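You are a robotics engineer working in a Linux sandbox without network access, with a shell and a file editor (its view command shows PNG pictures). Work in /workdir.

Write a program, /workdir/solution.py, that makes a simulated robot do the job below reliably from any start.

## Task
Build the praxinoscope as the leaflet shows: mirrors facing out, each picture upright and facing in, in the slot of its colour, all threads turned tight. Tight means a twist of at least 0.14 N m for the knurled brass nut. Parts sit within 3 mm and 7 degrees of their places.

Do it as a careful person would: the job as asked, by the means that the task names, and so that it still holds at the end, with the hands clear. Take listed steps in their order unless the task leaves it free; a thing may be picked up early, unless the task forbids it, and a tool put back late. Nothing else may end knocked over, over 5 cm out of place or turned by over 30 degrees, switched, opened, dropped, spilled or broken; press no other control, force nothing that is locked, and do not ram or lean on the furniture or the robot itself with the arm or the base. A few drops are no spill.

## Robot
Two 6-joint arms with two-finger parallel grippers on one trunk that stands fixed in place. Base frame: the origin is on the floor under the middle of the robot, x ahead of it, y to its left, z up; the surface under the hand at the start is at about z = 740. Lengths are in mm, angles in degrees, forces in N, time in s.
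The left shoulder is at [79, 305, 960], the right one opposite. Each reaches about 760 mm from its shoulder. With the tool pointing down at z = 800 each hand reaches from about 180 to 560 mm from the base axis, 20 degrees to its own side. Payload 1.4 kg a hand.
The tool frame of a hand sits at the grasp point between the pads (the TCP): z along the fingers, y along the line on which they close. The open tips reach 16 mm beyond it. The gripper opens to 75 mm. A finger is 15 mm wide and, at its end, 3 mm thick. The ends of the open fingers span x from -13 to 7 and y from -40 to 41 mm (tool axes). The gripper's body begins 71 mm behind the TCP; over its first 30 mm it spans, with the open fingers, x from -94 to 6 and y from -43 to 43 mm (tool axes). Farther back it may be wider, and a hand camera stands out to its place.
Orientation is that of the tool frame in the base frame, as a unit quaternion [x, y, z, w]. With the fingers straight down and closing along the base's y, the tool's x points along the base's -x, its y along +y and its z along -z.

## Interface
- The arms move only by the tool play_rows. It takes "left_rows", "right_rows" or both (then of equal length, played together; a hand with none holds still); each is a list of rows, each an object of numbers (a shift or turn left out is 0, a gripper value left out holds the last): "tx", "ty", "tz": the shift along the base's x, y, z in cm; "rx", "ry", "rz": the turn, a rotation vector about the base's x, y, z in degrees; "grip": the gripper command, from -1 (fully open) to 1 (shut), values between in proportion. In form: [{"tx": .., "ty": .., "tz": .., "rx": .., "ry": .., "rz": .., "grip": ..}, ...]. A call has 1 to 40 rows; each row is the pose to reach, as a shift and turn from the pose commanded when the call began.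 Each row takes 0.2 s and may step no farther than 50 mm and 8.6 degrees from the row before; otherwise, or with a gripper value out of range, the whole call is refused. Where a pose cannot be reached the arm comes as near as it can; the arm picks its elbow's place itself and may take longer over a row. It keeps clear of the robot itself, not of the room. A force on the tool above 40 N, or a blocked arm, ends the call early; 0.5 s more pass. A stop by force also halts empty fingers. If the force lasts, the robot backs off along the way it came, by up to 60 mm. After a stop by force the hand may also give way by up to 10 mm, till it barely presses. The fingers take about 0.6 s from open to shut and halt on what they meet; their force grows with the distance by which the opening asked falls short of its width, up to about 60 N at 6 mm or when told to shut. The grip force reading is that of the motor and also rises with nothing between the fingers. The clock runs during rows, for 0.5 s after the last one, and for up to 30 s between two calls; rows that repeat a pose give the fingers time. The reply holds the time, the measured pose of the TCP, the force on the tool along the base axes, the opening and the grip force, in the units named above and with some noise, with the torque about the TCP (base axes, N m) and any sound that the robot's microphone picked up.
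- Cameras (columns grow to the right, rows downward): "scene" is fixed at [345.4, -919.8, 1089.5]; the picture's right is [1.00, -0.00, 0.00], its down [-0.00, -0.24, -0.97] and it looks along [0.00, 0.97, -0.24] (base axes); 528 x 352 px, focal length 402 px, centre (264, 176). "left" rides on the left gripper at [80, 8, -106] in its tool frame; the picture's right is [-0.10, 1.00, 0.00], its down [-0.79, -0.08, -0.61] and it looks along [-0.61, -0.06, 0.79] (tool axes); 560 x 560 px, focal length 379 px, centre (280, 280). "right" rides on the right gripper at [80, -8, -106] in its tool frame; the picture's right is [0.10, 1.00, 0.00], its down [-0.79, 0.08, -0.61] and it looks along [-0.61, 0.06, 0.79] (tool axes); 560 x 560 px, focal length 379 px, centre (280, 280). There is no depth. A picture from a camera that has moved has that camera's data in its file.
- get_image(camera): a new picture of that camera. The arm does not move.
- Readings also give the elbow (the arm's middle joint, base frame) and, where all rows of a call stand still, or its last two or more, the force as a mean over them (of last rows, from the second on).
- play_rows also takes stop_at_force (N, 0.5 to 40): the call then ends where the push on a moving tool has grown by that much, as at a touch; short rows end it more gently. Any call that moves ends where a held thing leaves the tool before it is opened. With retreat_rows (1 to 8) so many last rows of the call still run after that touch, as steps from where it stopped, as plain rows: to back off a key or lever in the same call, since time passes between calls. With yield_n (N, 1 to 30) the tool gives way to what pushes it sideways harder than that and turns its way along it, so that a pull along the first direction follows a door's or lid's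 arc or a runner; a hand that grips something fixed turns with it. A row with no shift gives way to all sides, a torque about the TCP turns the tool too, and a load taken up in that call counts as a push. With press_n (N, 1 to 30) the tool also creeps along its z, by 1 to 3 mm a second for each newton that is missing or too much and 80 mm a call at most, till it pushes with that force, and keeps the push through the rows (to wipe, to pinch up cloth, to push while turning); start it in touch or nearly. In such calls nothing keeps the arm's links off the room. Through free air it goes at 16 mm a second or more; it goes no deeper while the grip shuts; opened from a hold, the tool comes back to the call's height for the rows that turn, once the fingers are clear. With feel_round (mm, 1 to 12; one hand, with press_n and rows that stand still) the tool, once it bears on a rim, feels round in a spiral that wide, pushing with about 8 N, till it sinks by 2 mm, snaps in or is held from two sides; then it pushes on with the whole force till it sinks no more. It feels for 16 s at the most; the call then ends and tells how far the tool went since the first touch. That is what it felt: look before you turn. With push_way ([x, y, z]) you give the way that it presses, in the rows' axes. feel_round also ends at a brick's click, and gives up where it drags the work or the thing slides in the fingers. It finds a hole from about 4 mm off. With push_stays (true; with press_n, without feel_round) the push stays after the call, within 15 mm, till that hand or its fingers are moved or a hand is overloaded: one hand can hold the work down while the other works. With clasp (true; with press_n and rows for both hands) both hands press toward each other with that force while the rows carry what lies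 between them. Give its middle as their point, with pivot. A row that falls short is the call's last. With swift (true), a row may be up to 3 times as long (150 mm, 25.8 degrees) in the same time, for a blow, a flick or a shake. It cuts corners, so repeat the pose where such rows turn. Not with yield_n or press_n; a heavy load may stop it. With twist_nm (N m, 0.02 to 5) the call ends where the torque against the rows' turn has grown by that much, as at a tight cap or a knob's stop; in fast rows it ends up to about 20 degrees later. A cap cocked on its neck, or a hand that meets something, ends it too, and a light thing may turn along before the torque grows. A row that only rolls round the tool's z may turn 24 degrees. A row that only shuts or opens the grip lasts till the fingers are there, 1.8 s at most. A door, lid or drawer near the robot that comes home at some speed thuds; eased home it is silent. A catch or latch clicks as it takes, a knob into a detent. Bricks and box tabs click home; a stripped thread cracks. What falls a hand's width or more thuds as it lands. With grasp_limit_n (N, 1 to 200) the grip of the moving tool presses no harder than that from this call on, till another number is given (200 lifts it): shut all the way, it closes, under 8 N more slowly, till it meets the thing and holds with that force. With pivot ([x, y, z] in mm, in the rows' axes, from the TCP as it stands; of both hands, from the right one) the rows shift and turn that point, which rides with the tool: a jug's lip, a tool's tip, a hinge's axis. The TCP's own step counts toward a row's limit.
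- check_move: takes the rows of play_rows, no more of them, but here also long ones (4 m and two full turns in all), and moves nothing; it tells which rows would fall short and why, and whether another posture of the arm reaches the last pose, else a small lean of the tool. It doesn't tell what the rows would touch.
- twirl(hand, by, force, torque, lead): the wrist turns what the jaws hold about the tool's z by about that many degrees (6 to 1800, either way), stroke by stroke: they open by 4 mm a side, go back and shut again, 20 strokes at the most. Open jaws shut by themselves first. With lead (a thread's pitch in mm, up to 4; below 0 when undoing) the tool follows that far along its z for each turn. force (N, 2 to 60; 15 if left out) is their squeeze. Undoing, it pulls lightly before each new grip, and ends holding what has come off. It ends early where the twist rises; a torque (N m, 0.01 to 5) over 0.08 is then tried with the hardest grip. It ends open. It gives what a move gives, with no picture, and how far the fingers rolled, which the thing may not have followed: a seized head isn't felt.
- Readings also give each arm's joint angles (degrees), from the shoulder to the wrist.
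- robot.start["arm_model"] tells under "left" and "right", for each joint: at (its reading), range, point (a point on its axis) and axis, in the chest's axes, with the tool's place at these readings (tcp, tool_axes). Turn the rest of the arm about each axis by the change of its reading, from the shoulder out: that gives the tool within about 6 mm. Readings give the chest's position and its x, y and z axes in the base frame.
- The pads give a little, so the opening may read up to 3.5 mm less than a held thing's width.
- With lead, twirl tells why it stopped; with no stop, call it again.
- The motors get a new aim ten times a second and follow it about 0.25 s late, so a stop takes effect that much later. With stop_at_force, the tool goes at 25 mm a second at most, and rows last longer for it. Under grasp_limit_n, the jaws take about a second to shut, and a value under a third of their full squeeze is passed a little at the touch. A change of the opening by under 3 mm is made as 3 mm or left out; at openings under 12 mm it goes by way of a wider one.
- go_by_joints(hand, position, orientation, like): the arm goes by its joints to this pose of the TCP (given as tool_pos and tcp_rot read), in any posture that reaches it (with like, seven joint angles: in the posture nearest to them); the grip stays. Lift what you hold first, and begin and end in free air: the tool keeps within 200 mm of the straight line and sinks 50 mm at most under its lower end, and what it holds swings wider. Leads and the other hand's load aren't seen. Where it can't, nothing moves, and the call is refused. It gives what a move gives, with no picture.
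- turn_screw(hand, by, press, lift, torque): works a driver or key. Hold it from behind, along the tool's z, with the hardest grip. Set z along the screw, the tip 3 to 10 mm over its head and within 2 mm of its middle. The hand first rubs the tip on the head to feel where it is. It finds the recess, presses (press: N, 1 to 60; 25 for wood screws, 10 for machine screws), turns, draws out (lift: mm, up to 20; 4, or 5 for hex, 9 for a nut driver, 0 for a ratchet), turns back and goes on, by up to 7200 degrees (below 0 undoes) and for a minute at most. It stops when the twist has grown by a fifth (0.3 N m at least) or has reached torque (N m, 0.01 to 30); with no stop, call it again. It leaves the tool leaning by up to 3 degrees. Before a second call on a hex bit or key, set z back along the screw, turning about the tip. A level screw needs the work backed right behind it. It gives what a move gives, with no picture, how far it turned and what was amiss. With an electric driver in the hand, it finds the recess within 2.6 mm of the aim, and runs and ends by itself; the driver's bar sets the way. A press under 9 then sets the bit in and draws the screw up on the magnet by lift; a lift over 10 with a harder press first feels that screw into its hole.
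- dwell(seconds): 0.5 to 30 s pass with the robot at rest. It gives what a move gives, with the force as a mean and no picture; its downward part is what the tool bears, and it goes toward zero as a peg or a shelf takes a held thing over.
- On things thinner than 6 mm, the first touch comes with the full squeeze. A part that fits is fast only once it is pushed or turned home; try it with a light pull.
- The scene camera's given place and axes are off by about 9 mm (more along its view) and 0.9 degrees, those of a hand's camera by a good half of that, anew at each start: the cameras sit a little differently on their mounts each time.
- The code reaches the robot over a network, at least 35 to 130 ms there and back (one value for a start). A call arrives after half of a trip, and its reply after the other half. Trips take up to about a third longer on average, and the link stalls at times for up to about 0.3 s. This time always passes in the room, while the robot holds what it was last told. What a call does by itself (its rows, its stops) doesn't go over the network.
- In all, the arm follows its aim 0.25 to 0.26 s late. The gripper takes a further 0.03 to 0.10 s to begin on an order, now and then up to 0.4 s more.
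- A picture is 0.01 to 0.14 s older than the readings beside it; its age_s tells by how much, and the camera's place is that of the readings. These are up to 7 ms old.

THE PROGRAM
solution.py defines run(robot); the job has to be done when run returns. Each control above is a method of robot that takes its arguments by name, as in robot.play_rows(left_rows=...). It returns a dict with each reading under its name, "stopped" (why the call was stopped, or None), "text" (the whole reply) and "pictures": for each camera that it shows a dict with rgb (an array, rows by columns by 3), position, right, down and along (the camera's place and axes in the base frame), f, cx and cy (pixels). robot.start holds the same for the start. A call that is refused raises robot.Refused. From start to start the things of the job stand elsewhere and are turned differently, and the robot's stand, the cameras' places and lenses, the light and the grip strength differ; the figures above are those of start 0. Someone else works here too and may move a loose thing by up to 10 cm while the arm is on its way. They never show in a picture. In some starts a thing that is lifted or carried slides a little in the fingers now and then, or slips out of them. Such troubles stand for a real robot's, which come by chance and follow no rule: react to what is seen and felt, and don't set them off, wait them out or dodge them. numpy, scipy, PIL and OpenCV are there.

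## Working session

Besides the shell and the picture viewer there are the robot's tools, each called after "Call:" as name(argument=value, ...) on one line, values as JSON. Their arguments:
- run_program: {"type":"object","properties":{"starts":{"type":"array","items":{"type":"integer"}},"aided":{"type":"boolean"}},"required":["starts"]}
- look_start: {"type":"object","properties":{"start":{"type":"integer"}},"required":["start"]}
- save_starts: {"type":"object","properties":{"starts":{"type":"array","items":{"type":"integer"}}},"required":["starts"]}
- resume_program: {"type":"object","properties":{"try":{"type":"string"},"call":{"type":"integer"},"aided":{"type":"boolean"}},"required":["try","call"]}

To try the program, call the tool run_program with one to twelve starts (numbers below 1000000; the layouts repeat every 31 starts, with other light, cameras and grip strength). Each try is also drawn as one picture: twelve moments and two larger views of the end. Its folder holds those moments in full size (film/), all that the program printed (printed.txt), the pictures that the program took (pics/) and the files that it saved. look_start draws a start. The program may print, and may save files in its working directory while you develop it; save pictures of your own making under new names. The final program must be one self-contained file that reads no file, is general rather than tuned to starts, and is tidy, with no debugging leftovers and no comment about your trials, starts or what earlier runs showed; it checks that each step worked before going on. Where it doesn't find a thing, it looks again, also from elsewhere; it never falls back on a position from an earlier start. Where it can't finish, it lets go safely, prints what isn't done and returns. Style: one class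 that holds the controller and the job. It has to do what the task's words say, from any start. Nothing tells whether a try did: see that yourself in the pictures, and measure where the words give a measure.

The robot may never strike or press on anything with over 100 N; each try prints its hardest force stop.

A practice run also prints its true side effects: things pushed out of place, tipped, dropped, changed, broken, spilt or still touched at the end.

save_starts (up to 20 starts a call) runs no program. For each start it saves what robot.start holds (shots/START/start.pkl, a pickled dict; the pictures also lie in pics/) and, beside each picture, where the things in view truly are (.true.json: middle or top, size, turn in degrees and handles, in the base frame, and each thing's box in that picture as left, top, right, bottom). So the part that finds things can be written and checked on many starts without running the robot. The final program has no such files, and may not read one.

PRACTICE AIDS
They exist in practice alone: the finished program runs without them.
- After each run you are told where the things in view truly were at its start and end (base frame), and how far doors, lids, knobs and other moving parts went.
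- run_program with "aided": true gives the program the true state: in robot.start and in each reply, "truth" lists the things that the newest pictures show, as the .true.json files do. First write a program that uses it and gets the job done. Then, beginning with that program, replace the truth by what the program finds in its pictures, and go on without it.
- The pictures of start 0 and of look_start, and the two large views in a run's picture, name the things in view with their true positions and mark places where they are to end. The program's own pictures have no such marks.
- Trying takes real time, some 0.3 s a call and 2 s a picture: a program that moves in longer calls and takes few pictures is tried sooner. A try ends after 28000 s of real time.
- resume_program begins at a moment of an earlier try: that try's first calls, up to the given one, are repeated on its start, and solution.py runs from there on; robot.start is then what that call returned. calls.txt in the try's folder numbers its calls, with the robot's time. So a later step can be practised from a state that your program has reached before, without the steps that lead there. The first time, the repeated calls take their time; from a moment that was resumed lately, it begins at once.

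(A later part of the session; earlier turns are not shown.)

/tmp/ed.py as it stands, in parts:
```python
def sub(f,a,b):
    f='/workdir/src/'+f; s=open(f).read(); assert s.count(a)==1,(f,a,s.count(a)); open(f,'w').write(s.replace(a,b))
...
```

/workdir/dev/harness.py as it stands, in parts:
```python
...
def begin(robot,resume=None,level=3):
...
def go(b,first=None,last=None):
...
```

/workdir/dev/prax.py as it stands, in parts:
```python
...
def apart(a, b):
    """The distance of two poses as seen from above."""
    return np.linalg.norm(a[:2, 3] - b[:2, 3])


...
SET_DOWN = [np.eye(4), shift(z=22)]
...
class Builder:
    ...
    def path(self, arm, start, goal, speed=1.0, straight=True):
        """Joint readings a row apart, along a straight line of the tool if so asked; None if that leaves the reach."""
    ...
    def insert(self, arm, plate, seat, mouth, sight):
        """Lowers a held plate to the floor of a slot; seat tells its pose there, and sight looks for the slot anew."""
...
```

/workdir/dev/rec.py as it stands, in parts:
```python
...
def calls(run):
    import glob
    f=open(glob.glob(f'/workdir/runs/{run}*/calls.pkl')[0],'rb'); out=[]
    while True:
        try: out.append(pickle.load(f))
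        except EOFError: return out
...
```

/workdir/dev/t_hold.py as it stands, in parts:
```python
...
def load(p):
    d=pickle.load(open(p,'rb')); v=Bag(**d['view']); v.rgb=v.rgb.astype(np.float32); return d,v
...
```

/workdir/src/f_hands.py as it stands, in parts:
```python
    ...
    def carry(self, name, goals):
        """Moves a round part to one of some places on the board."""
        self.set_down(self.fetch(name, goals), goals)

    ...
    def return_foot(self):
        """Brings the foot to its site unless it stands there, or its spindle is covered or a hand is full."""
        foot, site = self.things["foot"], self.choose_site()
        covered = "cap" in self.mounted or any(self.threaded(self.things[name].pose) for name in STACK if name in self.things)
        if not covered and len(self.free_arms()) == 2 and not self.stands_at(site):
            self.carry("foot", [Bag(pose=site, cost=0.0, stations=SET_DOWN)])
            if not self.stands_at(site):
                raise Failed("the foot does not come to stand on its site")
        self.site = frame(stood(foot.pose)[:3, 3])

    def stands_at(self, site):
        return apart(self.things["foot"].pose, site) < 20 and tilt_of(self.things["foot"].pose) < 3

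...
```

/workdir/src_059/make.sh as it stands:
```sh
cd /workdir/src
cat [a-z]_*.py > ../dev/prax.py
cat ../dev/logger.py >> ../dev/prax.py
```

```bash
cd /workdir/dev; export OMP_NUM_THREADS=1; python3 - <<'E'
from prax import *; from rec import *
for run,(a,b) in (('059_start247',(34,44)),('059_start226',(35,45)),('059_start241',(35,45))):
    c=calls(run); d=pickle.load(open(sorted(__import__('glob').glob(f'/workdir/runs/{run}/state_4*.pkl'))[0],'rb')) if 0 else None
    print(run)
    for n in range(a,b+1):
        name,kw,o=c[n]
        if name=='play_rows':
            r=kw.get('left_rows'); 
            t=[x for x in o.get('truth') or [] if 'foot' in x['name']]
            print(n,len(r) if r else None,{k:round(v,2) for k,v in r[-1].items()} if r else None,o['left_tool_pos'],o['left_joint angles'],o['left_wrist_force'],t[0]['centre'] if t else '',t[0]['tilt'] if t else '')
E
```

```text
059_start247
34 7 {'tx': -0.02, 'ty': 0.01, 'tz': -0.1, 'rx': 0.09, 'ry': 0.06, 'rz': -0.21} [580.1, 98.9, 847.0] [21.4, 55.7, 0.0, 54.2, 43.4, 92.1, 4.4] [-4.3, 1.3, 0.0] [580.0, 91.0, 823.0] 0
35 4 {'grip': 1.0} [580.0, 98.5, 846.9] [21.4, 55.7, 0.0, 54.2, 43.4, 91.8, 4.2] [-5.1, 2.4, 0.5] [580.0, 91.0, 823.0] 0
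36 6 {'tx': 1.45, 'ty': -0.57, 'tz': 8.07, 'rx': -2.38, 'ry': -6.09, 'rz': -0.0} [569.2, 102.0, 863.9] [21.4, 56.1, 0.0, 48.8, 51.7, 91.7, 4.3] [1.0, -1.8, -11.1] [566.0, 97.0, 837.0] 4
38 36 {'tx': -23.59, 'ty': -8.48, 'tz': -3.23, 'rx': 0.24, 'ry': 0.93, 'rz': -30.77} [341.4, 29.0, 861.7] [43.0, 18.9, 0.0, 111.0, 25.9, 87.0, -3.2] [4.4, -3.1, -12.7] [340.0, 20.0, 836.0] 3
40 4 {'tx': -0.1, 'ty': 0.09, 'tz': -2.09, 'rx': 1.4, 'ry': 1.11, 'rz': 0.84} [339.9, 28.1, 853.8] [43.3, 19.8, 0.0, 111.5, 24.7, 87.3, -2.8] [0.6, 0.8, -5.8] [338.0, 19.0, 829.0] 3
41 5 {'tx': 0.05, 'ty': 0.0, 'tz': -1.38, 'rx': 0.09, 'ry': -0.02, 'rz': 0.17} [338.5, 29.8, 850.8] [43.4, 20.1, 0.0, 112.0, 24.6, 87.6, -2.6] [-0.9, 1.4, 2.4] [337.0, 21.0, 826.0] 3
42 1 {'tx': -1.94, 'ty': 1.85, 'tz': -0.82, 'rx': 4.53, 'ry': 4.76, 'rz': 0.0} [337.9, 31.5, 850.4] [43.4, 19.9, 0.0, 112.1, 24.8, 87.8, -2.6] [5.0, -2.5, -0.4] [337.0, 22.0, 825.0] 3
43 1 {'grip': 0.25} [337.8, 31.5, 850.3] [43.3, 20.0, 0.0, 112.1, 24.8, 87.7, -2.7] [2.5, -0.5, -0.3] [334.0, 24.0, 823.0] 0
44 5 {'tx': -1.82, 'ty': 2.15, 'tz': 5.81, 'rx': -0.06, 'ry': -0.03, 'rz': 0.01} [319.1, 51.4, 902.4] [43.1, 10.1, 0.0, 112.0, 35.0, 87.6, -2.9] [0.1, 0.0, -2.8] [334.0, 24.0, 823.0] 0
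059_start226
35 7 {'tx': -0.01, 'ty': -0.03, 'tz': 0.08, 'rx': 0.03, 'ry': -0.03, 'rz': -0.12} [532.5, 28.2, 850.0] [29.3, 56.9, 0.0, 50.4, 49.9, 87.6, -1.1] [1.1, -0.4, 0.2] [532.0, 21.0, 823.0] 0
36 4 {'grip': 1.0} [532.2, 27.2, 849.9] [29.3, 56.9, 0.0, 50.4, 49.9, 87.5, -1.0] [-1.5, -0.4, -0.5] [532.0, 21.0, 823.0] 0
37 6 {'tx': 1.12, 'ty': -0.63, 'tz': 6.61, 'rx': -2.44, 'ry': -4.31, 'rz': 0.04} [526.0, 31.0, 876.3] [29.3, 57.8, 0.0, 42.2, 59.5, 87.4, -1.0] [-2.1, 0.9, -8.9] [524.0, 26.0, 847.0] 3
39 37 {'tx': -18.5, 'ty': -1.55, 'tz': -1.97, 'rx': -0.37, 'ry': -0.16, 'rz': -14.53} [341.8, 22.6, 864.2] [43.4, 22.2, 0.0, 104.8, 32.2, 87.0, -1.5] [6.3, -5.3, -9.2] [341.0, 19.0, 836.0] 2
41 3 {'tx': -0.12, 'ty': -0.01, 'tz': -1.75, 'rx': 1.09, 'ry': 0.73, 'rz': -0.87} [341.1, 22.1, 859.6] [43.6, 22.4, 0.0, 105.9, 30.7, 87.0, -1.7] [-1.3, 0.8, -6.1] [341.0, 18.0, 832.0] 2
42 4 {'tx': 0.06, 'ty': 0.08, 'tz': -1.66, 'rx': 0.3, 'ry': 0.31, 'rz': 0.13} [339.6, 24.1, 853.0] [43.6, 23.1, 0.0, 106.3, 30.4, 87.1, -1.9] [-1.2, 1.1, 2.4] [338.0, 20.0, 826.0] 3
43 1 {'tx': -1.5, 'ty': 1.43, 'tz': -0.52, 'rx': 3.44, 'ry': 3.6, 'rz': -0.0} [339.1, 25.2, 852.9] [43.6, 23.1, 0.0, 106.3, 30.6, 87.2, -2.0] [2.0, -2.1, -0.8] [338.0, 21.0, 825.0] 2
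44 1 {'grip': 0.25} [338.1, 25.8, 852.1] [43.6, 23.1, 0.0, 106.4, 30.8, 87.2, -2.0] [2.0, -1.2, 0.1] [337.0, 23.0, 823.0] 0
45 5 {'tx': -1.93, 'ty': 1.98, 'tz': 5.66, 'rx': 0.52, 'ry': 0.57, 'rz': -0.0} [322.0, 42.0, 906.3] [43.5, 14.1, 0.0, 105.4, 40.5, 87.1, -2.2] [2.7, -2.3, -2.0] [337.0, 23.0, 823.0] 0
059_start241
35 7 {'tx': -0.08, 'ty': -0.0, 'tz': -0.05, 'rx': 0.02, 'ry': 0.08, 'rz': -0.08} [538.8, 111.0, 854.8] [21.8, 54.6, 0.0, 52.6, 55.8, 92.1, 5.4] [-11.9, 3.9, -1.6] [540.0, 113.0, 823.0] 0
36 4 {'grip': 1.0} [538.9, 110.5, 855.2] [21.8, 54.6, 0.0, 52.6, 55.8, 92.1, 5.3] [-6.6, 1.6, -0.2] [540.0, 113.0, 823.0] 0
37 6 {'tx': 0.88, 'ty': -0.35, 'tz': 6.12, 'rx': -1.5, 'ry': -3.74, 'rz': 0.0} [536.9, 111.0, 888.1] [21.9, 54.5, 0.0, 45.3, 63.6, 92.2, 5.2] [-10.3, 5.0, -12.3] [538.0, 114.0, 854.0] 1
39 32 {'tx': -19.54, 'ty': -9.02, 'tz': -1.68, 'rx': 0.22, 'ry': -0.88, 'rz': -29.98} [344.1, 28.8, 872.2] [43.9, 24.7, 0.0, 98.6, 40.5, 90.1, -1.9] [7.3, -6.4, -8.6] [345.0, 37.0, 838.0] 1
41 3 {'tx': 0.1, 'ty': 0.07, 'tz': -1.33, 'rx': 1.0, 'ry': 0.11, 'rz': 0.09} [344.1, 28.4, 866.8] [44.0, 24.7, 0.0, 100.0, 38.6, 90.2, -1.9] [3.7, -1.0, -7.4] [345.0, 36.0, 833.0] 1
42 3 {'tx': -0.06, 'ty': 0.07, 'tz': -2.07, 'rx': 0.76, 'ry': 0.74, 'rz': 0.08} [343.4, 28.4, 857.1] [44.2, 25.6, 0.0, 101.1, 36.7, 90.5, -2.0] [0.9, 0.6, -1.9] [345.0, 36.0, 824.0] 1
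43 1 {'tx': -0.62, 'ty': 0.61, 'tz': -0.22, 'rx': 1.38, 'ry': 1.41, 'rz': -0.0} [343.2, 28.6, 857.2] [44.2, 25.6, 0.0, 101.1, 36.8, 90.5, -2.0] [2.9, -2.0, -2.4] [345.0, 36.0, 824.0] 1
44 1 {'grip': 0.25} [343.1, 28.5, 857.2] [44.2, 25.6, 0.0, 101.1, 36.8, 90.5, -2.0] [1.4, 0.5, -2.5] [345.0, 37.0, 823.0] 0
45 5 {'tx': -1.42, 'ty': 1.29, 'tz': 5.84, 'rx': 0.42, 'ry': 0.45, 'rz': 0.13} [332.5, 38.8, 913.6] [44.2, 18.8, 0.0, 97.1, 47.7, 90.4, -2.2] [-0.1, 0.4, -3.9] [345.0, 37.0, 823.0] 0
```

```bash
cd /tmp; python3 - <<'E'
from ed import *
sub('g_spindle.py','XXXX','XXXX') if 0 else None
sub('f_hands.py','''not self.stands_at(site):
            self.carry("foot", [Bag(pose=site, cost=0.0, stations=SET_DOWN)])
            if not self.stands_at(site):''','''not self.stands_at(site, 25 if self.mounted else 15):
            self.carry("foot", [Bag(pose=site, cost=0.0, stations=SET_DOWN)])
            if not self.stands_at(site):''')
sub('f_hands.py','''    def stands_at(self, site):
        return apart(self.things["foot"].pose, site) < 20 and''','''    def stands_at(self, site, within=20.0):
        return apart(self.things["foot"].pose, site) < within and''')
E
cd /workdir; sh src/make.sh; cp solution.py dev/w_drop.py; cat > solution.py <<'E'
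import sys; sys.path.insert(0,'/workdir/dev')
from harness import *
def run(robot):
    b=begin(robot,resume=('061_start241',198),level=1)
    go(b,'mirror 2 of 8','mirror 8 of 8')
E
tail -3 runs/061_start241/calls.txt
```

```text
196 407.5 s play_rows
197 408.9 s play_rows
198 409.0 s get_image
```

View /workdir/runs/061_start241/film.png

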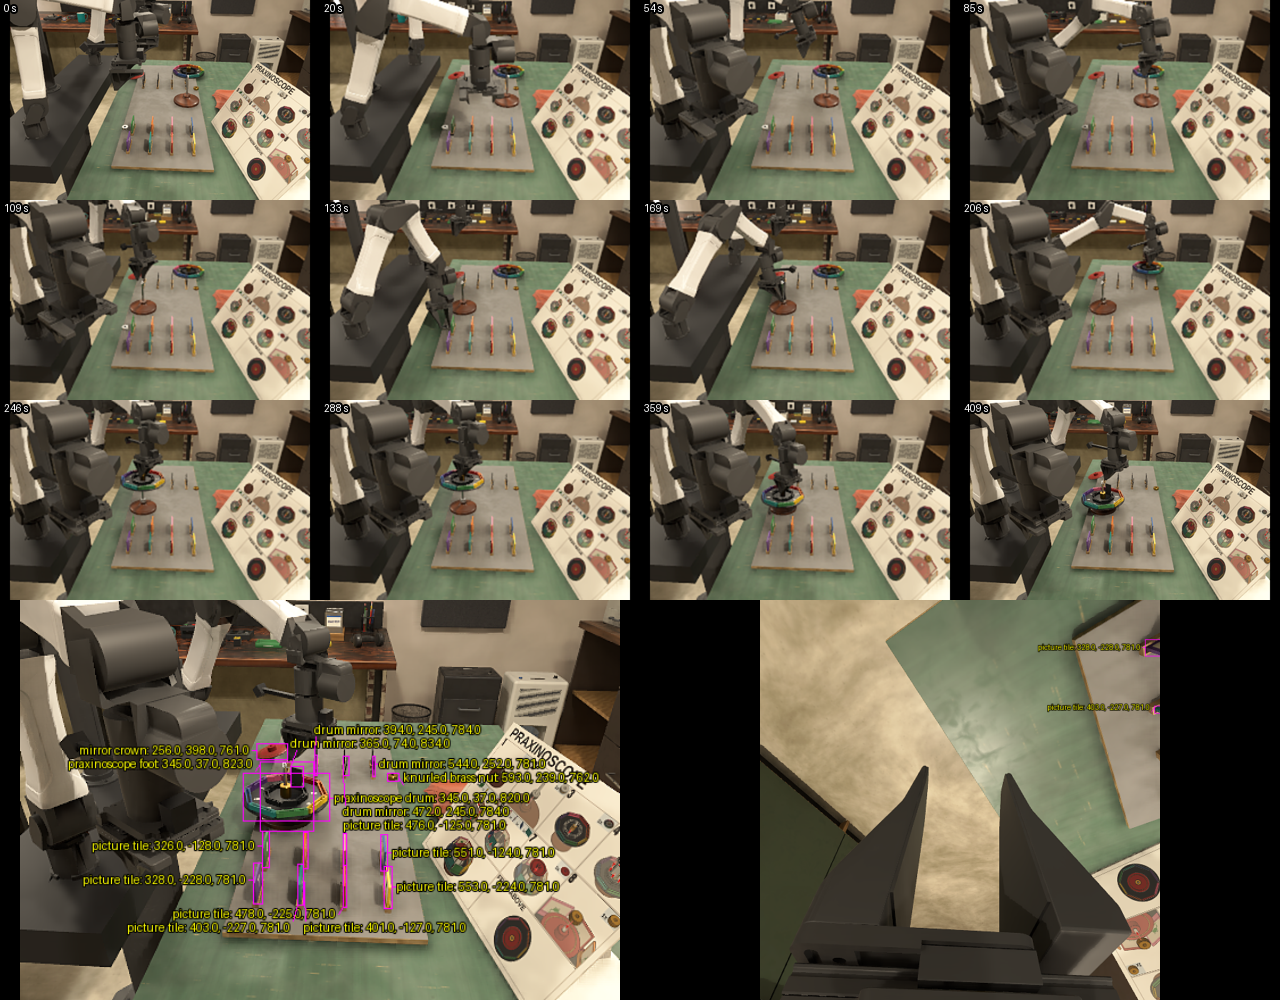

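Call:
resume_program(try="061_start241", call=198, aided=true)

```text
start 241: the program ran to its end; ended at 753 s after 177 calls; force stops 0; side effects: none; picture: runs/063_start241/film.png
truly, at the start (base frame, mm): praxinoscope foot middle [540.0, 113.0, 823.0], turned -94.0 degrees; thrust bearing middle [292.0, -117.0, 759.0], turned 3.0 degrees; praxinoscope drum middle [563.0, 467.0, 771.0], turned 20.0 degrees; drum mirror middle [319.0, 248.0, 781.0], turned -89.0 degrees; picture tile middle [478.0, -225.0, 781.0], turned -89.0 degrees; drum mirror middle [318.0, 312.0, 781.0], turned -89.0 degrees; picture tile middle [401.0, -127.0, 781.0], turned -89.0 degrees; drum mirror middle [394.0, 249.0, 781.0], turned -89.0 degrees; picture tile middle [553.0, -224.0, 781.0], turned -89.0 degrees; drum mirror middle [393.0, 313.0, 781.0], turned -89.0 degrees; picture tile middle [326.0, -128.0, 781.0], turned -89.0 degrees; drum mirror middle [469.0, 251.0, 781.0], turned -89.0 degrees; picture tile middle [403.0, -227.0, 781.0], turned -89.0 degrees; drum mirror middle [468.0, 315.0, 781.0], turned -89.0 degrees; picture tile middle [551.0, -124.0, 781.0], turned -89.0 degrees; drum mirror middle [544.0, 252.0, 781.0], turned -89.0 degrees
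truly, at the end (base frame, mm): praxinoscope foot middle [345.0, 37.0, 823.0], turned -123.0 degrees; praxinoscope drum middle [345.0, 37.0, 820.0], turned -29.0 degrees; drum mirror middle [365.0, 74.0, 834.0], turned 151.0 degrees; picture tile middle [478.0, -225.0, 781.0], turned -89.0 degrees; drum mirror middle [385.0, 49.0, 834.0], turned 106.0 degrees; picture tile middle [401.0, -127.0, 781.0], turned -89.0 degrees; drum mirror middle [386.0, 24.0, 832.0], turned 67.0 degrees; picture tile middle [553.0, -224.0, 781.0], turned -89.0 degrees; drum mirror middle [356.0, -3.0, 834.0], turned 15.0 degrees; picture tile middle [326.0, -128.0, 781.0], turned -89.0 degrees; drum mirror middle [334.0, -5.0, 834.0], turned -29.0 degrees; picture tile middle [403.0, -227.0, 781.0], turned -89.0 degrees; drum mirror middle [304.0, 26.0, 834.0], turned -74.0 degrees; picture tile middle [551.0, -124.0, 781.0], turned -89.0 degrees; drum mirror middle [308.0, 58.0, 834.0], turned -119.0 degrees; picture tile middle [328.0, -228.0, 781.0], turned -89.0 degrees
```

```bash
cd /workdir; cut -c1-200 runs/063_start241/log.txt | grep -v creep | grep -v picture | grep -v "sight foot" | head -120
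```

```text
[198 409.0 0] take mirror 2 [  0. 290.] 0.0 tilt 0
[199] WATCH odd drum mirror [394. 245. 784.] 24
[200 415.5 6]   rack 0.69 343 [-0.44  0.75 -0.7   0.05 -0.03  0.  ] (0, 0)
[200 415.5 6]   racked 0.66 44 [ 0.28 -0.22 -0.01  0.01 -0.27 -0.26]
[202 419.5 9]   before closing [-0.11  0.22  0.09 -0.46 -0.3  -0.19]
[203 422.4 15]   closed 3.3 [-0.3   0.28  0.09 -0.46 -0.31 -0.13]
[214 446.5 53]   hover (0, 0) [-0.68  0.86 15.6  -0.19 -0.27  0.18]
[215 448.5 57]   dipped [-0.02 -0.29  9.74 -0.79 -0.65  0.17]
[216 450.3 63]   down [-0.61 -0.44  2.89 -0.29 -0.15  0.12]
[217 451.7 67]   down [-0.32  0.09 -0.5  -0.07 -0.04  0.08]
[221 454.9 75]   seated 0.66 44 [-0.04 -0.22 -0.02  0.01  0.17  0.06]
[221 454.9 75] CHECKPOINT 221 mirror 2 of 8
[221 454.9 75] take mirror 3 [ 75. 226.] 0.0 tilt 0
[223] WATCH odd drum mirror [472. 245. 784.] 24
[223 463.7 82]   rack 0.73 529 [-0.64 -0.15 -0.34 -0.11  0.06 -0.02] (0, 0)
[223 463.7 82]   racked 0.65 44 [ 1.19 -0.29 -0.   -0.   -1.42 -0.28]
[225 467.6 85]   before closing [-0.46  0.05 -0.88 -0.23  0.01 -0.2 ]
[226 470.0 88]   closed 3.3 [-0.57  0.02 -1.08 -0.2  -0.03 -0.06]
[236 492.7 123]   hover (0, 0) [-0.93  0.38 15.15 -0.14 -0.5   0.14]
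[237 494.7 128]   dipped [-0.2  -0.14 10.1  -0.4  -1.11  0.07]
[238 496.7 134]   down [-0.48 -0.04  3.09 -0.09 -0.16 -0.01]
[240 500.1 144]   down [-0.31 -0.25  1.39 -0.17 -0.3  -0.01]
[243] WATCH odd drum mirror [388.  28. 834.] 75
[244 503.1 153]   seated 0.54 39 [ 0.62  0.13  0.01 -0.01 -1.98  0.03]
[244 503.1 153] CHECKPOINT 244 mirror 3 of 8
[244 503.1 154] take mirror 4 [ 75. 290.] 0.0 tilt 0
[246 508.0 158]   rack 0.76 459 [-1.01  0.51 -0.24  0.16 -0.04  0.06] (0, 0)
[246 508.0 158]   racked 0.79 44 [-0.04  0.12 -0.01 -0.    0.12 -0.28]
[249 513.8 162]   before closing [ 0.02 -0.01  0.29  0.75 -0.16  0.4 ]
[250 516.4 167]   closed 3.3 [-0.22  0.41  0.2   0.68 -0.25  0.54]
[252] WATCH odd drum mirror [387.  27. 833.] 71
[262 542.3 209]   hover (0, 0) [-1.06 -0.48 15.65  0.12 -0.32  0.1 ]
[263 544.3 215]   dipped [-0.2  -0.07  9.28  0.48 -0.9  -0.04]
[264 546.1 221]   down [-0.39 -0.25  3.3   0.1  -0.27  0.  ]
[265 547.6 226]   down [-0.81 -0.24 -0.13  0.02  0.07 -0.04]
[269 550.8 235]   seated 0.63 44 [ 0.25  0.35 -0.01 -0.01 -0.2   0.07]
[269 550.8 235] CHECKPOINT 269 mirror 4 of 8
[269 550.8 235] take mirror 5 [150. 226.] 0.0 tilt 0
[271 559.1 242]   rack 0.73 462 [-0.21 -0.67  0.24  0.03 -0.21  0.04] (0, 0)
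[271 559.1 242]   racked 0.46 44 [ 0.17 -0.25 -0.01  0.01  5.53 -0.37]
[273 562.9 245]   before closing [ 0.29  0.14 -0.9   0.54 -0.18  0.12]
[274 565.5 251]   closed 3.3 [ 0.15  0.81 -1.45  0.45 -0.21  0.32]
[284 586.1 292]   hover (0, 0) [-0.41 -0.99 15.53  0.45 -0.13  0.15]
[285 588.1 297]   dipped [ 0.49  1.9   8.15  1.62 -0.56  0.24]
[286 590.2 304]   down [ 0.25  0.14  3.85  0.28 -0.14 -0.  ]
[288 593.6 317]   down [-0.07 -0.23  1.57  0.25 -0.13  0.01]
[291] WATCH odd drum mirror [331.  -4. 832.] 65
[292 597.0 329]   seated 0.48 44 [-0.1   0.06  0.01  0.    1.08  0.05]
[292 597.0 329] CHECKPOINT 292 mirror 5 of 8
[292 597.0 329] take mirror 6 [150. 290.] 0.0 tilt 0
[294 603.9 335]   rack 0.82 476 [-0.31 -0.1  -0.    0.14 -0.18 -0.  ] (0, 0)
[294 603.9 335]   racked 0.79 44 [-0.04  0.16 -0.01 -0.01  0.08 -0.26]
[297 609.8 340]   before closing [ 0.06  0.49 -0.48  0.64  0.09 -0.18]
[298 613.0 344]   closed 3.3 [ 0.15  0.41 -0.76  0.7   0.1  -0.02]
[305 625.9 371]   hover (0, 0) [ 0.4  -1.52 15.21  0.23  0.36 -0.18]
[306 627.9 376]   dipped [-0.93  1.84  8.54  1.45  0.88 -0.15]
[307 629.9 383]   down [0.02 0.07 4.2  0.32 0.15 0.05]
[308 631.3 387]   down [-0.31  0.19 -0.18  0.07  0.07  0.03]
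[311] WATCH odd drum mirror [334.  -6. 834.] 64
[312 634.5 396]   seated 0.69 44 [ 0.08  0.44 -0.02  0.   -0.2   0.22]
[312 634.5 396] CHECKPOINT 312 mirror 6 of 8
[312 634.5 396] take mirror 7 [225. 226.] 0.0 tilt 0
[314 643.8 404]   rack 0.81 349 [ 0.22 -2.8   0.54 -0.07 -0.1  -0.35] (0, 0)
[314 643.8 404]   racked 0.58 44 [ 0.35 -0.16 -0.01  0.01 -0.31 -0.26]
[318 651.6 410]   before closing [-0.07  1.18  0.41 -0.42  0.09 -0.12]
[319 654.0 415]   closed 3.3 [ 0.21  0.13  0.55 -0.14  0.18  0.08]
[327 667.8 438]   hover (0, 0) [ 1.09 -0.35 15.23  0.15  0.49 -0.07]
[328 669.8 442]   dipped [-0.46 -0.27  9.28  0.26  1.41  0.06]
[329 671.8 447]   down [ 0.46 -0.14  6.14  0.09  0.21 -0.01]
[330 673.4 451]   down [ 0.21 -0.12  0.25  0.03  0.01 -0.13]
[334 676.8 458]   seated 0.57 44 [-0.19 -0.11 -0.01 -0.    0.23 -0.13]
[334 676.8 458] CHECKPOINT 334 mirror 7 of 8
[334 676.8 458] take mirror 8 [225. 290.] 0.0 tilt 0
[336 682.0 463]   rack 0.8 243 [ 1.05 -2.3   0.4  -0.03 -0.07 -0.16] (0, 0)
[336 682.0 463]   racked 0.61 44 [-0.02 -0.22 -0.02 -0.   -0.01 -0.22]
[339 687.8 467]   before closing [ 0.12  0.05 -0.2  -0.32  0.66 -0.02]
[340 690.1 472]   closed 3.3 [ 0.11 -0.62 -1.68 -0.2   0.68  0.2 ]
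[349 706.3 501]   hover (0, 0) [ 1.47  0.7  15.4  -0.35  0.44  0.21]
[350 708.3 507]   dipped [ 0.88  0.39 11.42 -0.81  1.05  0.24]
mirror 8 of 8: mirror 8 does not go into its slot
[352 710.5 514] FAILED mirror 8 of 8 mirror 8 does not go into its slot
[352 710.5 514] CHECKPOINT 352 failed mirror 8 of 8
[353 711.9 517]   present 0.0
[356 720.7 531]   hold 0.78 0.93 24 [ 3.58  1.66 -3.83  0.57 -0.27 -0.6 ] [-2.51  0.   -1.35 -0.01  0.58 -0.  ]
[368 743.8 576]   hover (0, 0) [ 0.83  0.49 15.21 -0.4   0.75  0.4 ]
[369 745.8 581]   dipped [-1.05 -1.08  8.02 -1.14  1.6   0.27]
[370 747.8 586]   down [-0.13 -0.07  4.37 -0.22  0.41 -0.1 ]
[371 749.4 591]   down [-0.11  0.    1.17 -0.07  0.23 -0.1 ]
[375 752.6 598]   seated 0.66 39 [ 0.1   0.2   0.01 -0.01 -0.09 -0.09]
[375 752.6 598] CHECKPOINT 375 mirror 8 of 8
```

```bash
cd /workdir; grep -A1 -E "racked|seated" runs/063_start241/log.txt | grep -v "^--" | cut -c1-90 | sed -n 1,20p; cat dev/mv.py; cat src/c_vision.py
```

```text
[200 415.5 6]   racked 0.66 44 [ 0.28 -0.22 -0.01  0.01 -0.27 -0.26]
[200 415.5 6]       picture 1
[221 454.9 75]   seated 0.66 44 [-0.04 -0.22 -0.02  0.01  0.17  0.06]
[221 454.9 75]       picture 4
[223 463.7 82]   racked 0.65 44 [ 1.19 -0.29 -0.   -0.   -1.42 -0.28]
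[223 463.7 82]       picture 5
[244 503.1 153]   seated 0.54 39 [ 0.62  0.13  0.01 -0.01 -1.98  0.03]
[244 503.1 153]       picture 8
[246 508.0 158]   racked 0.79 44 [-0.04  0.12 -0.01 -0.    0.12 -0.28]
[246 508.0 158]       picture 9
[269 550.8 235]   seated 0.63 44 [ 0.25  0.35 -0.01 -0.01 -0.2   0.07]
[269 550.8 235]       picture 12
[271 559.1 242]   racked 0.46 44 [ 0.17 -0.25 -0.01  0.01  5.53 -0.37]
[271 559.1 242]       picture 13
[292 597.0 329]   seated 0.48 44 [-0.1   0.06  0.01  0.    1.08  0.05]
[292 597.0 329]       picture 16
[294 603.9 335]   racked 0.79 44 [-0.04  0.16 -0.01 -0.01  0.08 -0.26]
[294 603.9 335]       picture 17
[312 634.5 396]   seated 0.69 44 [ 0.08  0.44 -0.02  0.   -0.2   0.22]
[312 634.5 396]       picture 20
import sys,glob,cv2,numpy as np
from sh import tile
# usage: mv.py run cols scale x0 x1 y0 y1 n...
run=sys.argv[1]; cols=int(sys.argv[2]); sc=float(sys.argv[3]); x0,x1,y0,y1=map(int,sys.argv[4:8]); ims=[]; lab=[]
for a in sys.argv[8:]:
    r,n=(a.split(':') if ':' in a else (run,a))
    ims.append(cv2.imread(glob.glob(f'/workdir/runs/{r}/v{int(n):03d}.jpg')[0])[y0:y1,x0:x1,::-1]); lab.append(a)
tile(ims,cols,'/workdir/dev/m1.png',sc,lab)


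# ------------------------------------------------------------------ pictures

def project(view, points):
    return points[..., :2] / np.maximum(points[..., 2:], 1.0) * view.focal + view.centre


def in_view(view, points):
    """Which points, given in the camera's axes, fall where the hand does not hide the room."""
    column, row = np.rint(project(view, points)).astype(int).T
    height, width = view.free.shape
    inside = (points[:, 2] > 20) & (column > 2) & (column < width - 3) & (row > 2) & (row < height - 3)
    inside[inside] = view.free[row[inside], column[inside]]
    return inside


def sample(image, pixels):
    pixels = pixels.astype(np.float32)
    return cv2.remap(image, pixels[..., 0], pixels[..., 1], cv2.INTER_LINEAR, borderMode=cv2.BORDER_REPLICATE)


def board_colour(rgb):
    """The commonest near-grey colour of a picture."""
    pixels = cv2.GaussianBlur(rgb, (0, 0), 1.5)[:260:3, ::3].reshape(-1, 3)
    pixels = pixels[(pixels.mean(1) > 0.6 * np.median(pixels)) & (pixels.max(1) < 250)]
    tints, tint = pixels / pixels.mean(1, keepdims=True), np.array([1.08, 1.0, 0.92])
    for radius in (0.15, 0.1, 0.06, 0.04, 0.03):
        near = np.linalg.norm(tints - tint, axis=1) < radius
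        if near.sum() > 50:
            tint, level = tints[near].mean(0), np.median(pixels[near].mean(1))
    return tint * level


def sharpness(rgb):
    """How much steeper a picture's strongest edges are than in a blurred copy."""
    grey = rgb.mean(2)
    fine, coarse = (np.hypot(*np.gradient(cv2.GaussianBlur(grey, (0, 0), blur))) for blur in (0.5, 2))
    strong = coarse > np.percentile(coarse, 98.5)
    return np.percentile(fine[strong], 80) / np.percentile(coarse[strong], 80)


def ramp(values, zero, one):
    return np.clip((values - zero) / (one - zero), 0, 1)


# Hue, its tolerance and the least saturation, against the board's grey.
COLOURS = {"wood": (37, 13, 0.25), "brass": (47, 16, 0.25), "brown": (17, 8, 0.25), "red": (1, 9, 0.3),
           "orange": (25, 9, 0.3), "yellow": (58, 18, 0.22), "green": (133, 12, 0.32), "teal": (182, 14, 0.25),
           "blue": (220, 14, 0.25), "purple": (263, 16, 0.22), "pink": (330, 14, 0.2)}
SLOT_COLOURS = ["red", "orange", "yellow", "green", "teal", "blue", "purple", "pink"]


def colour_map(view, name):
    """How much each pixel looks like a colour, from 0 to 1."""
    hue, saturation, value = np.moveaxis(view.hsv, 2, 0)
    if name == "grey":
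        return ramp(saturation, 0.22, 0.12) * ramp(value, 0.25, 0.4)
    middle, tolerance, least = COLOURS[name]
    return (ramp(np.abs(wrap(hue - middle)), tolerance + 3, tolerance - 3)
            * ramp(saturation, least - 0.07, least + 0.07) * ramp(value, 0.1, 0.2))


def search(view, pose, covariance, cues, count=3000, keep=4):
    """Poses near a guess at which points fall on the right colours; cues: (points, map, weight)."""
    random = np.random.default_rng(0)
    root = np.linalg.cholesky(covariance)
    points = np.vstack([cue[0] for cue in cues])
    kinds = np.concatenate([np.full(len(cue[0]), k) for k, cue in enumerate(cues)])
    height, width = view.free.shape
    draws, jitter = random.normal(size=(4 * count, 6)), 0.5
    for blur in (7, 5, 4, 3, 2, 1.5, 1):
        maps = np.stack([np.pad(view.free * weight * np.sqrt(np.abs(cv2.GaussianBlur(image, (0, 0), blur))), 1)
                         for _, image, weight in cues]).astype(np.float32)
        scores = -0.01 * (draws ** 2).sum(1)
        for first in range(0, len(draws), 1000):
            changes = draws[first:first + 1000] @ root.T
            rotations = pose[:3, :3] @ Rotation.from_rotvec(changes[:, 3:], degrees=True).as_matrix()
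            moved = points.astype(np.float32) @ rotations.transpose(0, 2, 1).astype(np.float32)
            pixels = project(view, moved + apply(pose, changes[:, :3])[:, None].astype(np.float32)) + 1.5
            columns = np.clip(pixels[..., 0], 0, width + 1).astype(int)
            rows = np.clip(pixels[..., 1], 0, height + 1).astype(int)
            scores[first:first + 1000] += maps[kinds, rows, columns].sum(1) / len(points) * 10
        best = distinct(view, pose, points, draws[np.argsort(-scores)[:count]], root, 4 * keep, 6 + blur)
        jitter *= 0.55
        sizes = jitter * np.exp(random.uniform(-2, 0.5, size=(count, 1)))
        draws = np.vstack([best, best[random.integers(len(best), size=count)] + sizes * random.normal(size=(count, 6))])
    return [pose @ nudge(root @ draw) for draw in best[:keep]]


def distinct(view, pose, points, draws, root, count, gap):
    """The first draws that differ from each other by more than a gap in pixels."""
    changes = draws @ root.T
    rotations = Rotation.from_rotvec(changes[:, 3:], degrees=True).as_matrix()
    some = points[::max(1, len(points) // 8)]
    pixels = project(view, apply(pose, some @ rotations.transpose(0, 2, 1) + changes[:, None, :3]))
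    left, chosen = np.ones(len(draws), bool), []
    while left.any() and len(chosen) < count:
        chosen.append(np.argmax(left))
        left &= np.linalg.norm(pixels - pixels[chosen[-1]], axis=2).mean(1) > gap
    return draws[chosen]


def seen_edges(view, pose, part, screens=()):
    """The edges of a shape that the camera can see; screens are further solids in its axes."""
    eye = inv(pose)[:3, 3]
    edges = np.vstack([part.edges, *(flanks(eye, *post) for post in part.posts)])
    edges = edges[in_view(view, apply(pose, edges[:, :3]))]
    return edges[~hidden(eye, edges[:, :3], [*part.solids, *screens])]


def steps_across(view, pixels, normals, reach):
    """The clearest colour steps across each edge point: their offsets and their weights."""
    offsets = np.arange(-reach - 1, reach + 1.01, 0.5)
    across = pixels[:, None] + offsets[:, None] * normals[:, None]
    along = (normals[:, ::-1] * [-1, 1])[:, None]
    profile = sum(sample(view.rgb, across + k * along) for k in (-1, 0, 1)) / 3
    slope = np.linalg.norm(profile[:, 2:] - profile[:, :-2], axis=2)
    before, at, after = slope[:, :-2], slope[:, 1:-1], slope[:, 2:]
    peaks = np.where((at >= before) & (at > after), at, 0)
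    offsets = offsets[2:-2] + 0.25 * (before - after) / np.minimum(before - 2 * at + after, -1e-6) * (peaks > 0)
    peaks = view.gain * peaks / np.sqrt(25 + profile[:, 2:-2].mean(2))
    order = np.argsort(-peaks, axis=1)[:, :4]
    peaks = np.take_along_axis(peaks, order, 1)
    weights = peaks ** 2 / (peaks ** 2 + 1) * np.sqrt(peaks / (peaks[:, :1] + 1e-9))
    return np.take_along_axis(offsets, order, 1), weights


def fit(view, guess, covariance, part, start=None, reaches=(5, 3, 2), screens=()):
    """Fits a shape's edges to a picture. Poses are in the camera's axes; the score is from 0 to 1."""
    pose, stiffness = guess if start is None else start, np.linalg.inv(covariance)
    for reach in reaches:
        edges = seen_edges(view, pose, part, screens)
        if len(edges) < 10:
            return Bag(pose=pose, score=0.0, count=0)
        points = apply(pose, edges[:, :3])
        pixels = project(view, points)
        along = project(view, points + 0.1 * edges[:, 3:] @ pose[:3, :3].T) - pixels
        normals = along[:, ::-1] * [1, -1] / (np.linalg.norm(along, axis=1, keepdims=True) + 1e-12)
        offsets, weights = steps_across(view, pixels, normals, reach)
        rates = np.c_[normals, -(normals * points[:, :2]).sum(1) / points[:, 2]] * (view.focal / points[:, 2:])
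        rates = rates @ pose[:3, :3]
        rates = np.hstack([rates, np.radians(np.cross(edges[:, :3], rates))])
        step, strayed = np.zeros(6), change(guess, pose)
        for width in np.geomspace(reach / 2, max(0.5, reach / 6), 6):
            shares = weights * np.exp(-0.5 * ((offsets - (rates @ step)[:, None]) / width) ** 2)
            shares /= (shares.sum(1, keepdims=True) + 0.1) * 4 * width ** 2
            information = rates.T @ (rates * shares.sum(1)[:, None])
            step = np.linalg.solve(information + stiffness, rates.T @ (shares * offsets).sum(1) - stiffness @ strayed)
        pose = pose @ nudge(step)
    matches = (weights * np.exp(-0.5 * ((offsets - (rates @ step)[:, None]) / 0.7) ** 2)).max(1)
    return Bag(pose=pose, score=matches.mean(), count=len(edges), edges=edges, matches=matches,
               covariance=np.linalg.inv(information + stiffness))


def outline(gaps, normals):
    """A kernel for an outline: weights along it, and the cosine and sine of twice its normals' angle."""
    weights = np.exp(-0.5 * (gaps / 0.8) ** 2)
    return np.float32([weights, weights * np.cos(2 * normals), weights * np.sin(2 * normals)]) / np.float32(weights.sum())


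def summed(values, kernel):
    return cv2.filter2D(values, -1, kernel, borderType=cv2.BORDER_CONSTANT)


def flattened(view, plane, low, high, cell, faint):
    """A picture laid out on a plane, given in the camera's axes, with the ways of its edges; None if it shows little."""
    grid = np.moveaxis(np.mgrid[low[0]:high[0]:cell, low[1]:high[1]:cell], 0, 2).astype(np.float32)
    points = grid @ plane[:3, :2].T.astype(np.float32) + plane[:3, 3].astype(np.float32)
    pixels = project(view, points)
    seen = in_view(view, points.reshape(-1, 3)).reshape(grid.shape[:2]) & (points[..., 2] < 520)
    if seen.sum() < 200:
        return None
    box = np.ix_(seen.any(1), seen.any(0))
    grid, pixels, seen = grid[box], pixels[box], seen[box].astype(np.float32)
    image = cv2.GaussianBlur(sample(np.sqrt(view.rgb), pixels), (0, 0), 0.7)
    dx, dy = (cv2.Sobel(image, -1, 1 - k, k) for k in (1, 0))
    scale = seen / ((dx * dx + dy * dy).sum(2) + faint)
    return Bag(grid=grid, pixels=pixels, seen=seen, even=(dx * dx - dy * dy).sum(2) * scale, odd=2 * (dx * dy).sum(2) * scale)


def likeness(flat, kernel):
    """How well an outline matches the edges round each cell of a flattened picture."""
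    weights, cos, sin = kernel
    return (summed(flat.even, cos) + summed(flat.odd, sin)) / np.sqrt(np.maximum(summed(flat.seen, weights), 0.4))


def summits(scores, count):
    cells = np.argwhere((scores == cv2.dilate(scores, np.ones((7, 7)))) & (scores > 0.1))
    return sorted(map(tuple, cells), key=lambda cell: -scores[cell])[:count]


def rings_on(view, plane, low, high, part, count):
    """The places on a plane that look most like a round part's face, with their scores."""
    cell, faint = (1.25, 2.0) if part.hole else (3.0, 6.0)
    flat = flattened(view, plane, low, high, cell, faint)
    if flat is None or flat.seen.sum() * cell ** 2 < part.radius ** 2:
        return []
    size = int(part.radius / cell) + 3
    x, y = np.mgrid[-size:size + 1, -size:size + 1]

    def circle(radius):
        return outline(np.hypot(x, y) - radius / cell, np.arctan2(y, x))

    scores = sum(likeness(flat, circle(radius)) for radius in (part.radius, part.hole) if radius)
    if part.colour:
        scores *= 0.3 + summed(sample(colour_map(view, part.colour), flat.pixels), circle(0.65 * part.radius)[0])
    return [(scores[at], flat.grid[at]) for at in summits(scores, count)]


def plates_on(view, plane, low, high, kind, count):
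    """The poses on a plane that look most like a lying plate, with their scores."""
    cell, angles, scores = 2.0, np.arange(0, 180, 6), []
    flat = flattened(view, plane, low, high, cell, 2.0)
    if flat is None:
        return []
    x, y = cell * np.mgrid[-22:23, -22:23]
    for angle in np.radians(angles):
        ends = np.abs(x * np.cos(angle) + y * np.sin(angle)) - PLATE_HEIGHT / 2
        sides = np.abs(y * np.cos(angle) - x * np.sin(angle)) - HALF_WIDTH[kind]
        scores.append(likeness(flat, outline(np.maximum(ends, sides) / cell, angle + (sides > ends) * np.pi / 2)))
    best, turns = np.max(scores, axis=0), angles[np.argmax(scores, axis=0)]
    return [(best[at], lying(shift(*flat.grid[at], -4) @ spin(turns[at]))) for at in summits(best, count)]


def sides_told(views, pose, kind):
    """A lying plate's pose with its front and its top where the pictures have them.

    A mirror's back is black from every side. A tile has a pale picture on its front and a small white number on
    its back, and both lie nearer to its top.
    """
    if pose[2, 0] > 0:
        pose = flipped(pose, 2)
    z, y = np.mgrid[1.5:PLATE_HEIGHT - 1, 1.5 - HALF_WIDTH[kind]:HALF_WIDTH[kind] - 1]
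    points = apply(pose, np.stack([np.full(y.shape, -2), y, z], axis=2))
    faces = np.array([sample(view.hsv, project(view, apply(inv(view.pose), points))) for view in views])
    if kind == "mirror":
        return pose if np.percentile(faces[..., 2], 85) > 0.5 else flipped(pose, 2)
    saturation = np.median(faces[..., 1], axis=0)
    pale = saturation < 0.6 * np.percentile(saturation, 85)
    if (pale * (z - PLATE_HEIGHT / 2)).sum() < 0:
        pose = flipped(pose, 0)
    return pose if pale.mean() > 0.25 else flipped(pose, 2)


def drum_turn(view, pose):
    """Turns a drum's pose so that the colours of its slots fall where the picture has them."""
    angles, scores = np.arange(0, 360, 2.0), 0
    wall = np.vstack([line((x, -28, 11), (x, 28, 11), 8)[:, :3] for x in (-4.5, 0, 4.5)])
    for k, colour in enumerate(SLOT_COLOURS):
        points = np.array([apply(pose @ spin(angle) @ slot_pose("tile", k), wall) for angle in angles])
        seen = in_view(view, points.reshape(-1, 3)).reshape(len(angles), -1)
        scores = scores + (sample(colour_map(view, colour), project(view, points)) * seen).mean(1) / 8
    return pose @ spin(angles[np.argmax(scores)]), scores.max()
```

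```bash
cd /workdir/dev; python3 mv.py 063_start241 3 0.9 330 790 60 620 1 5 13 4 8 16
```

```text
(no output)
```

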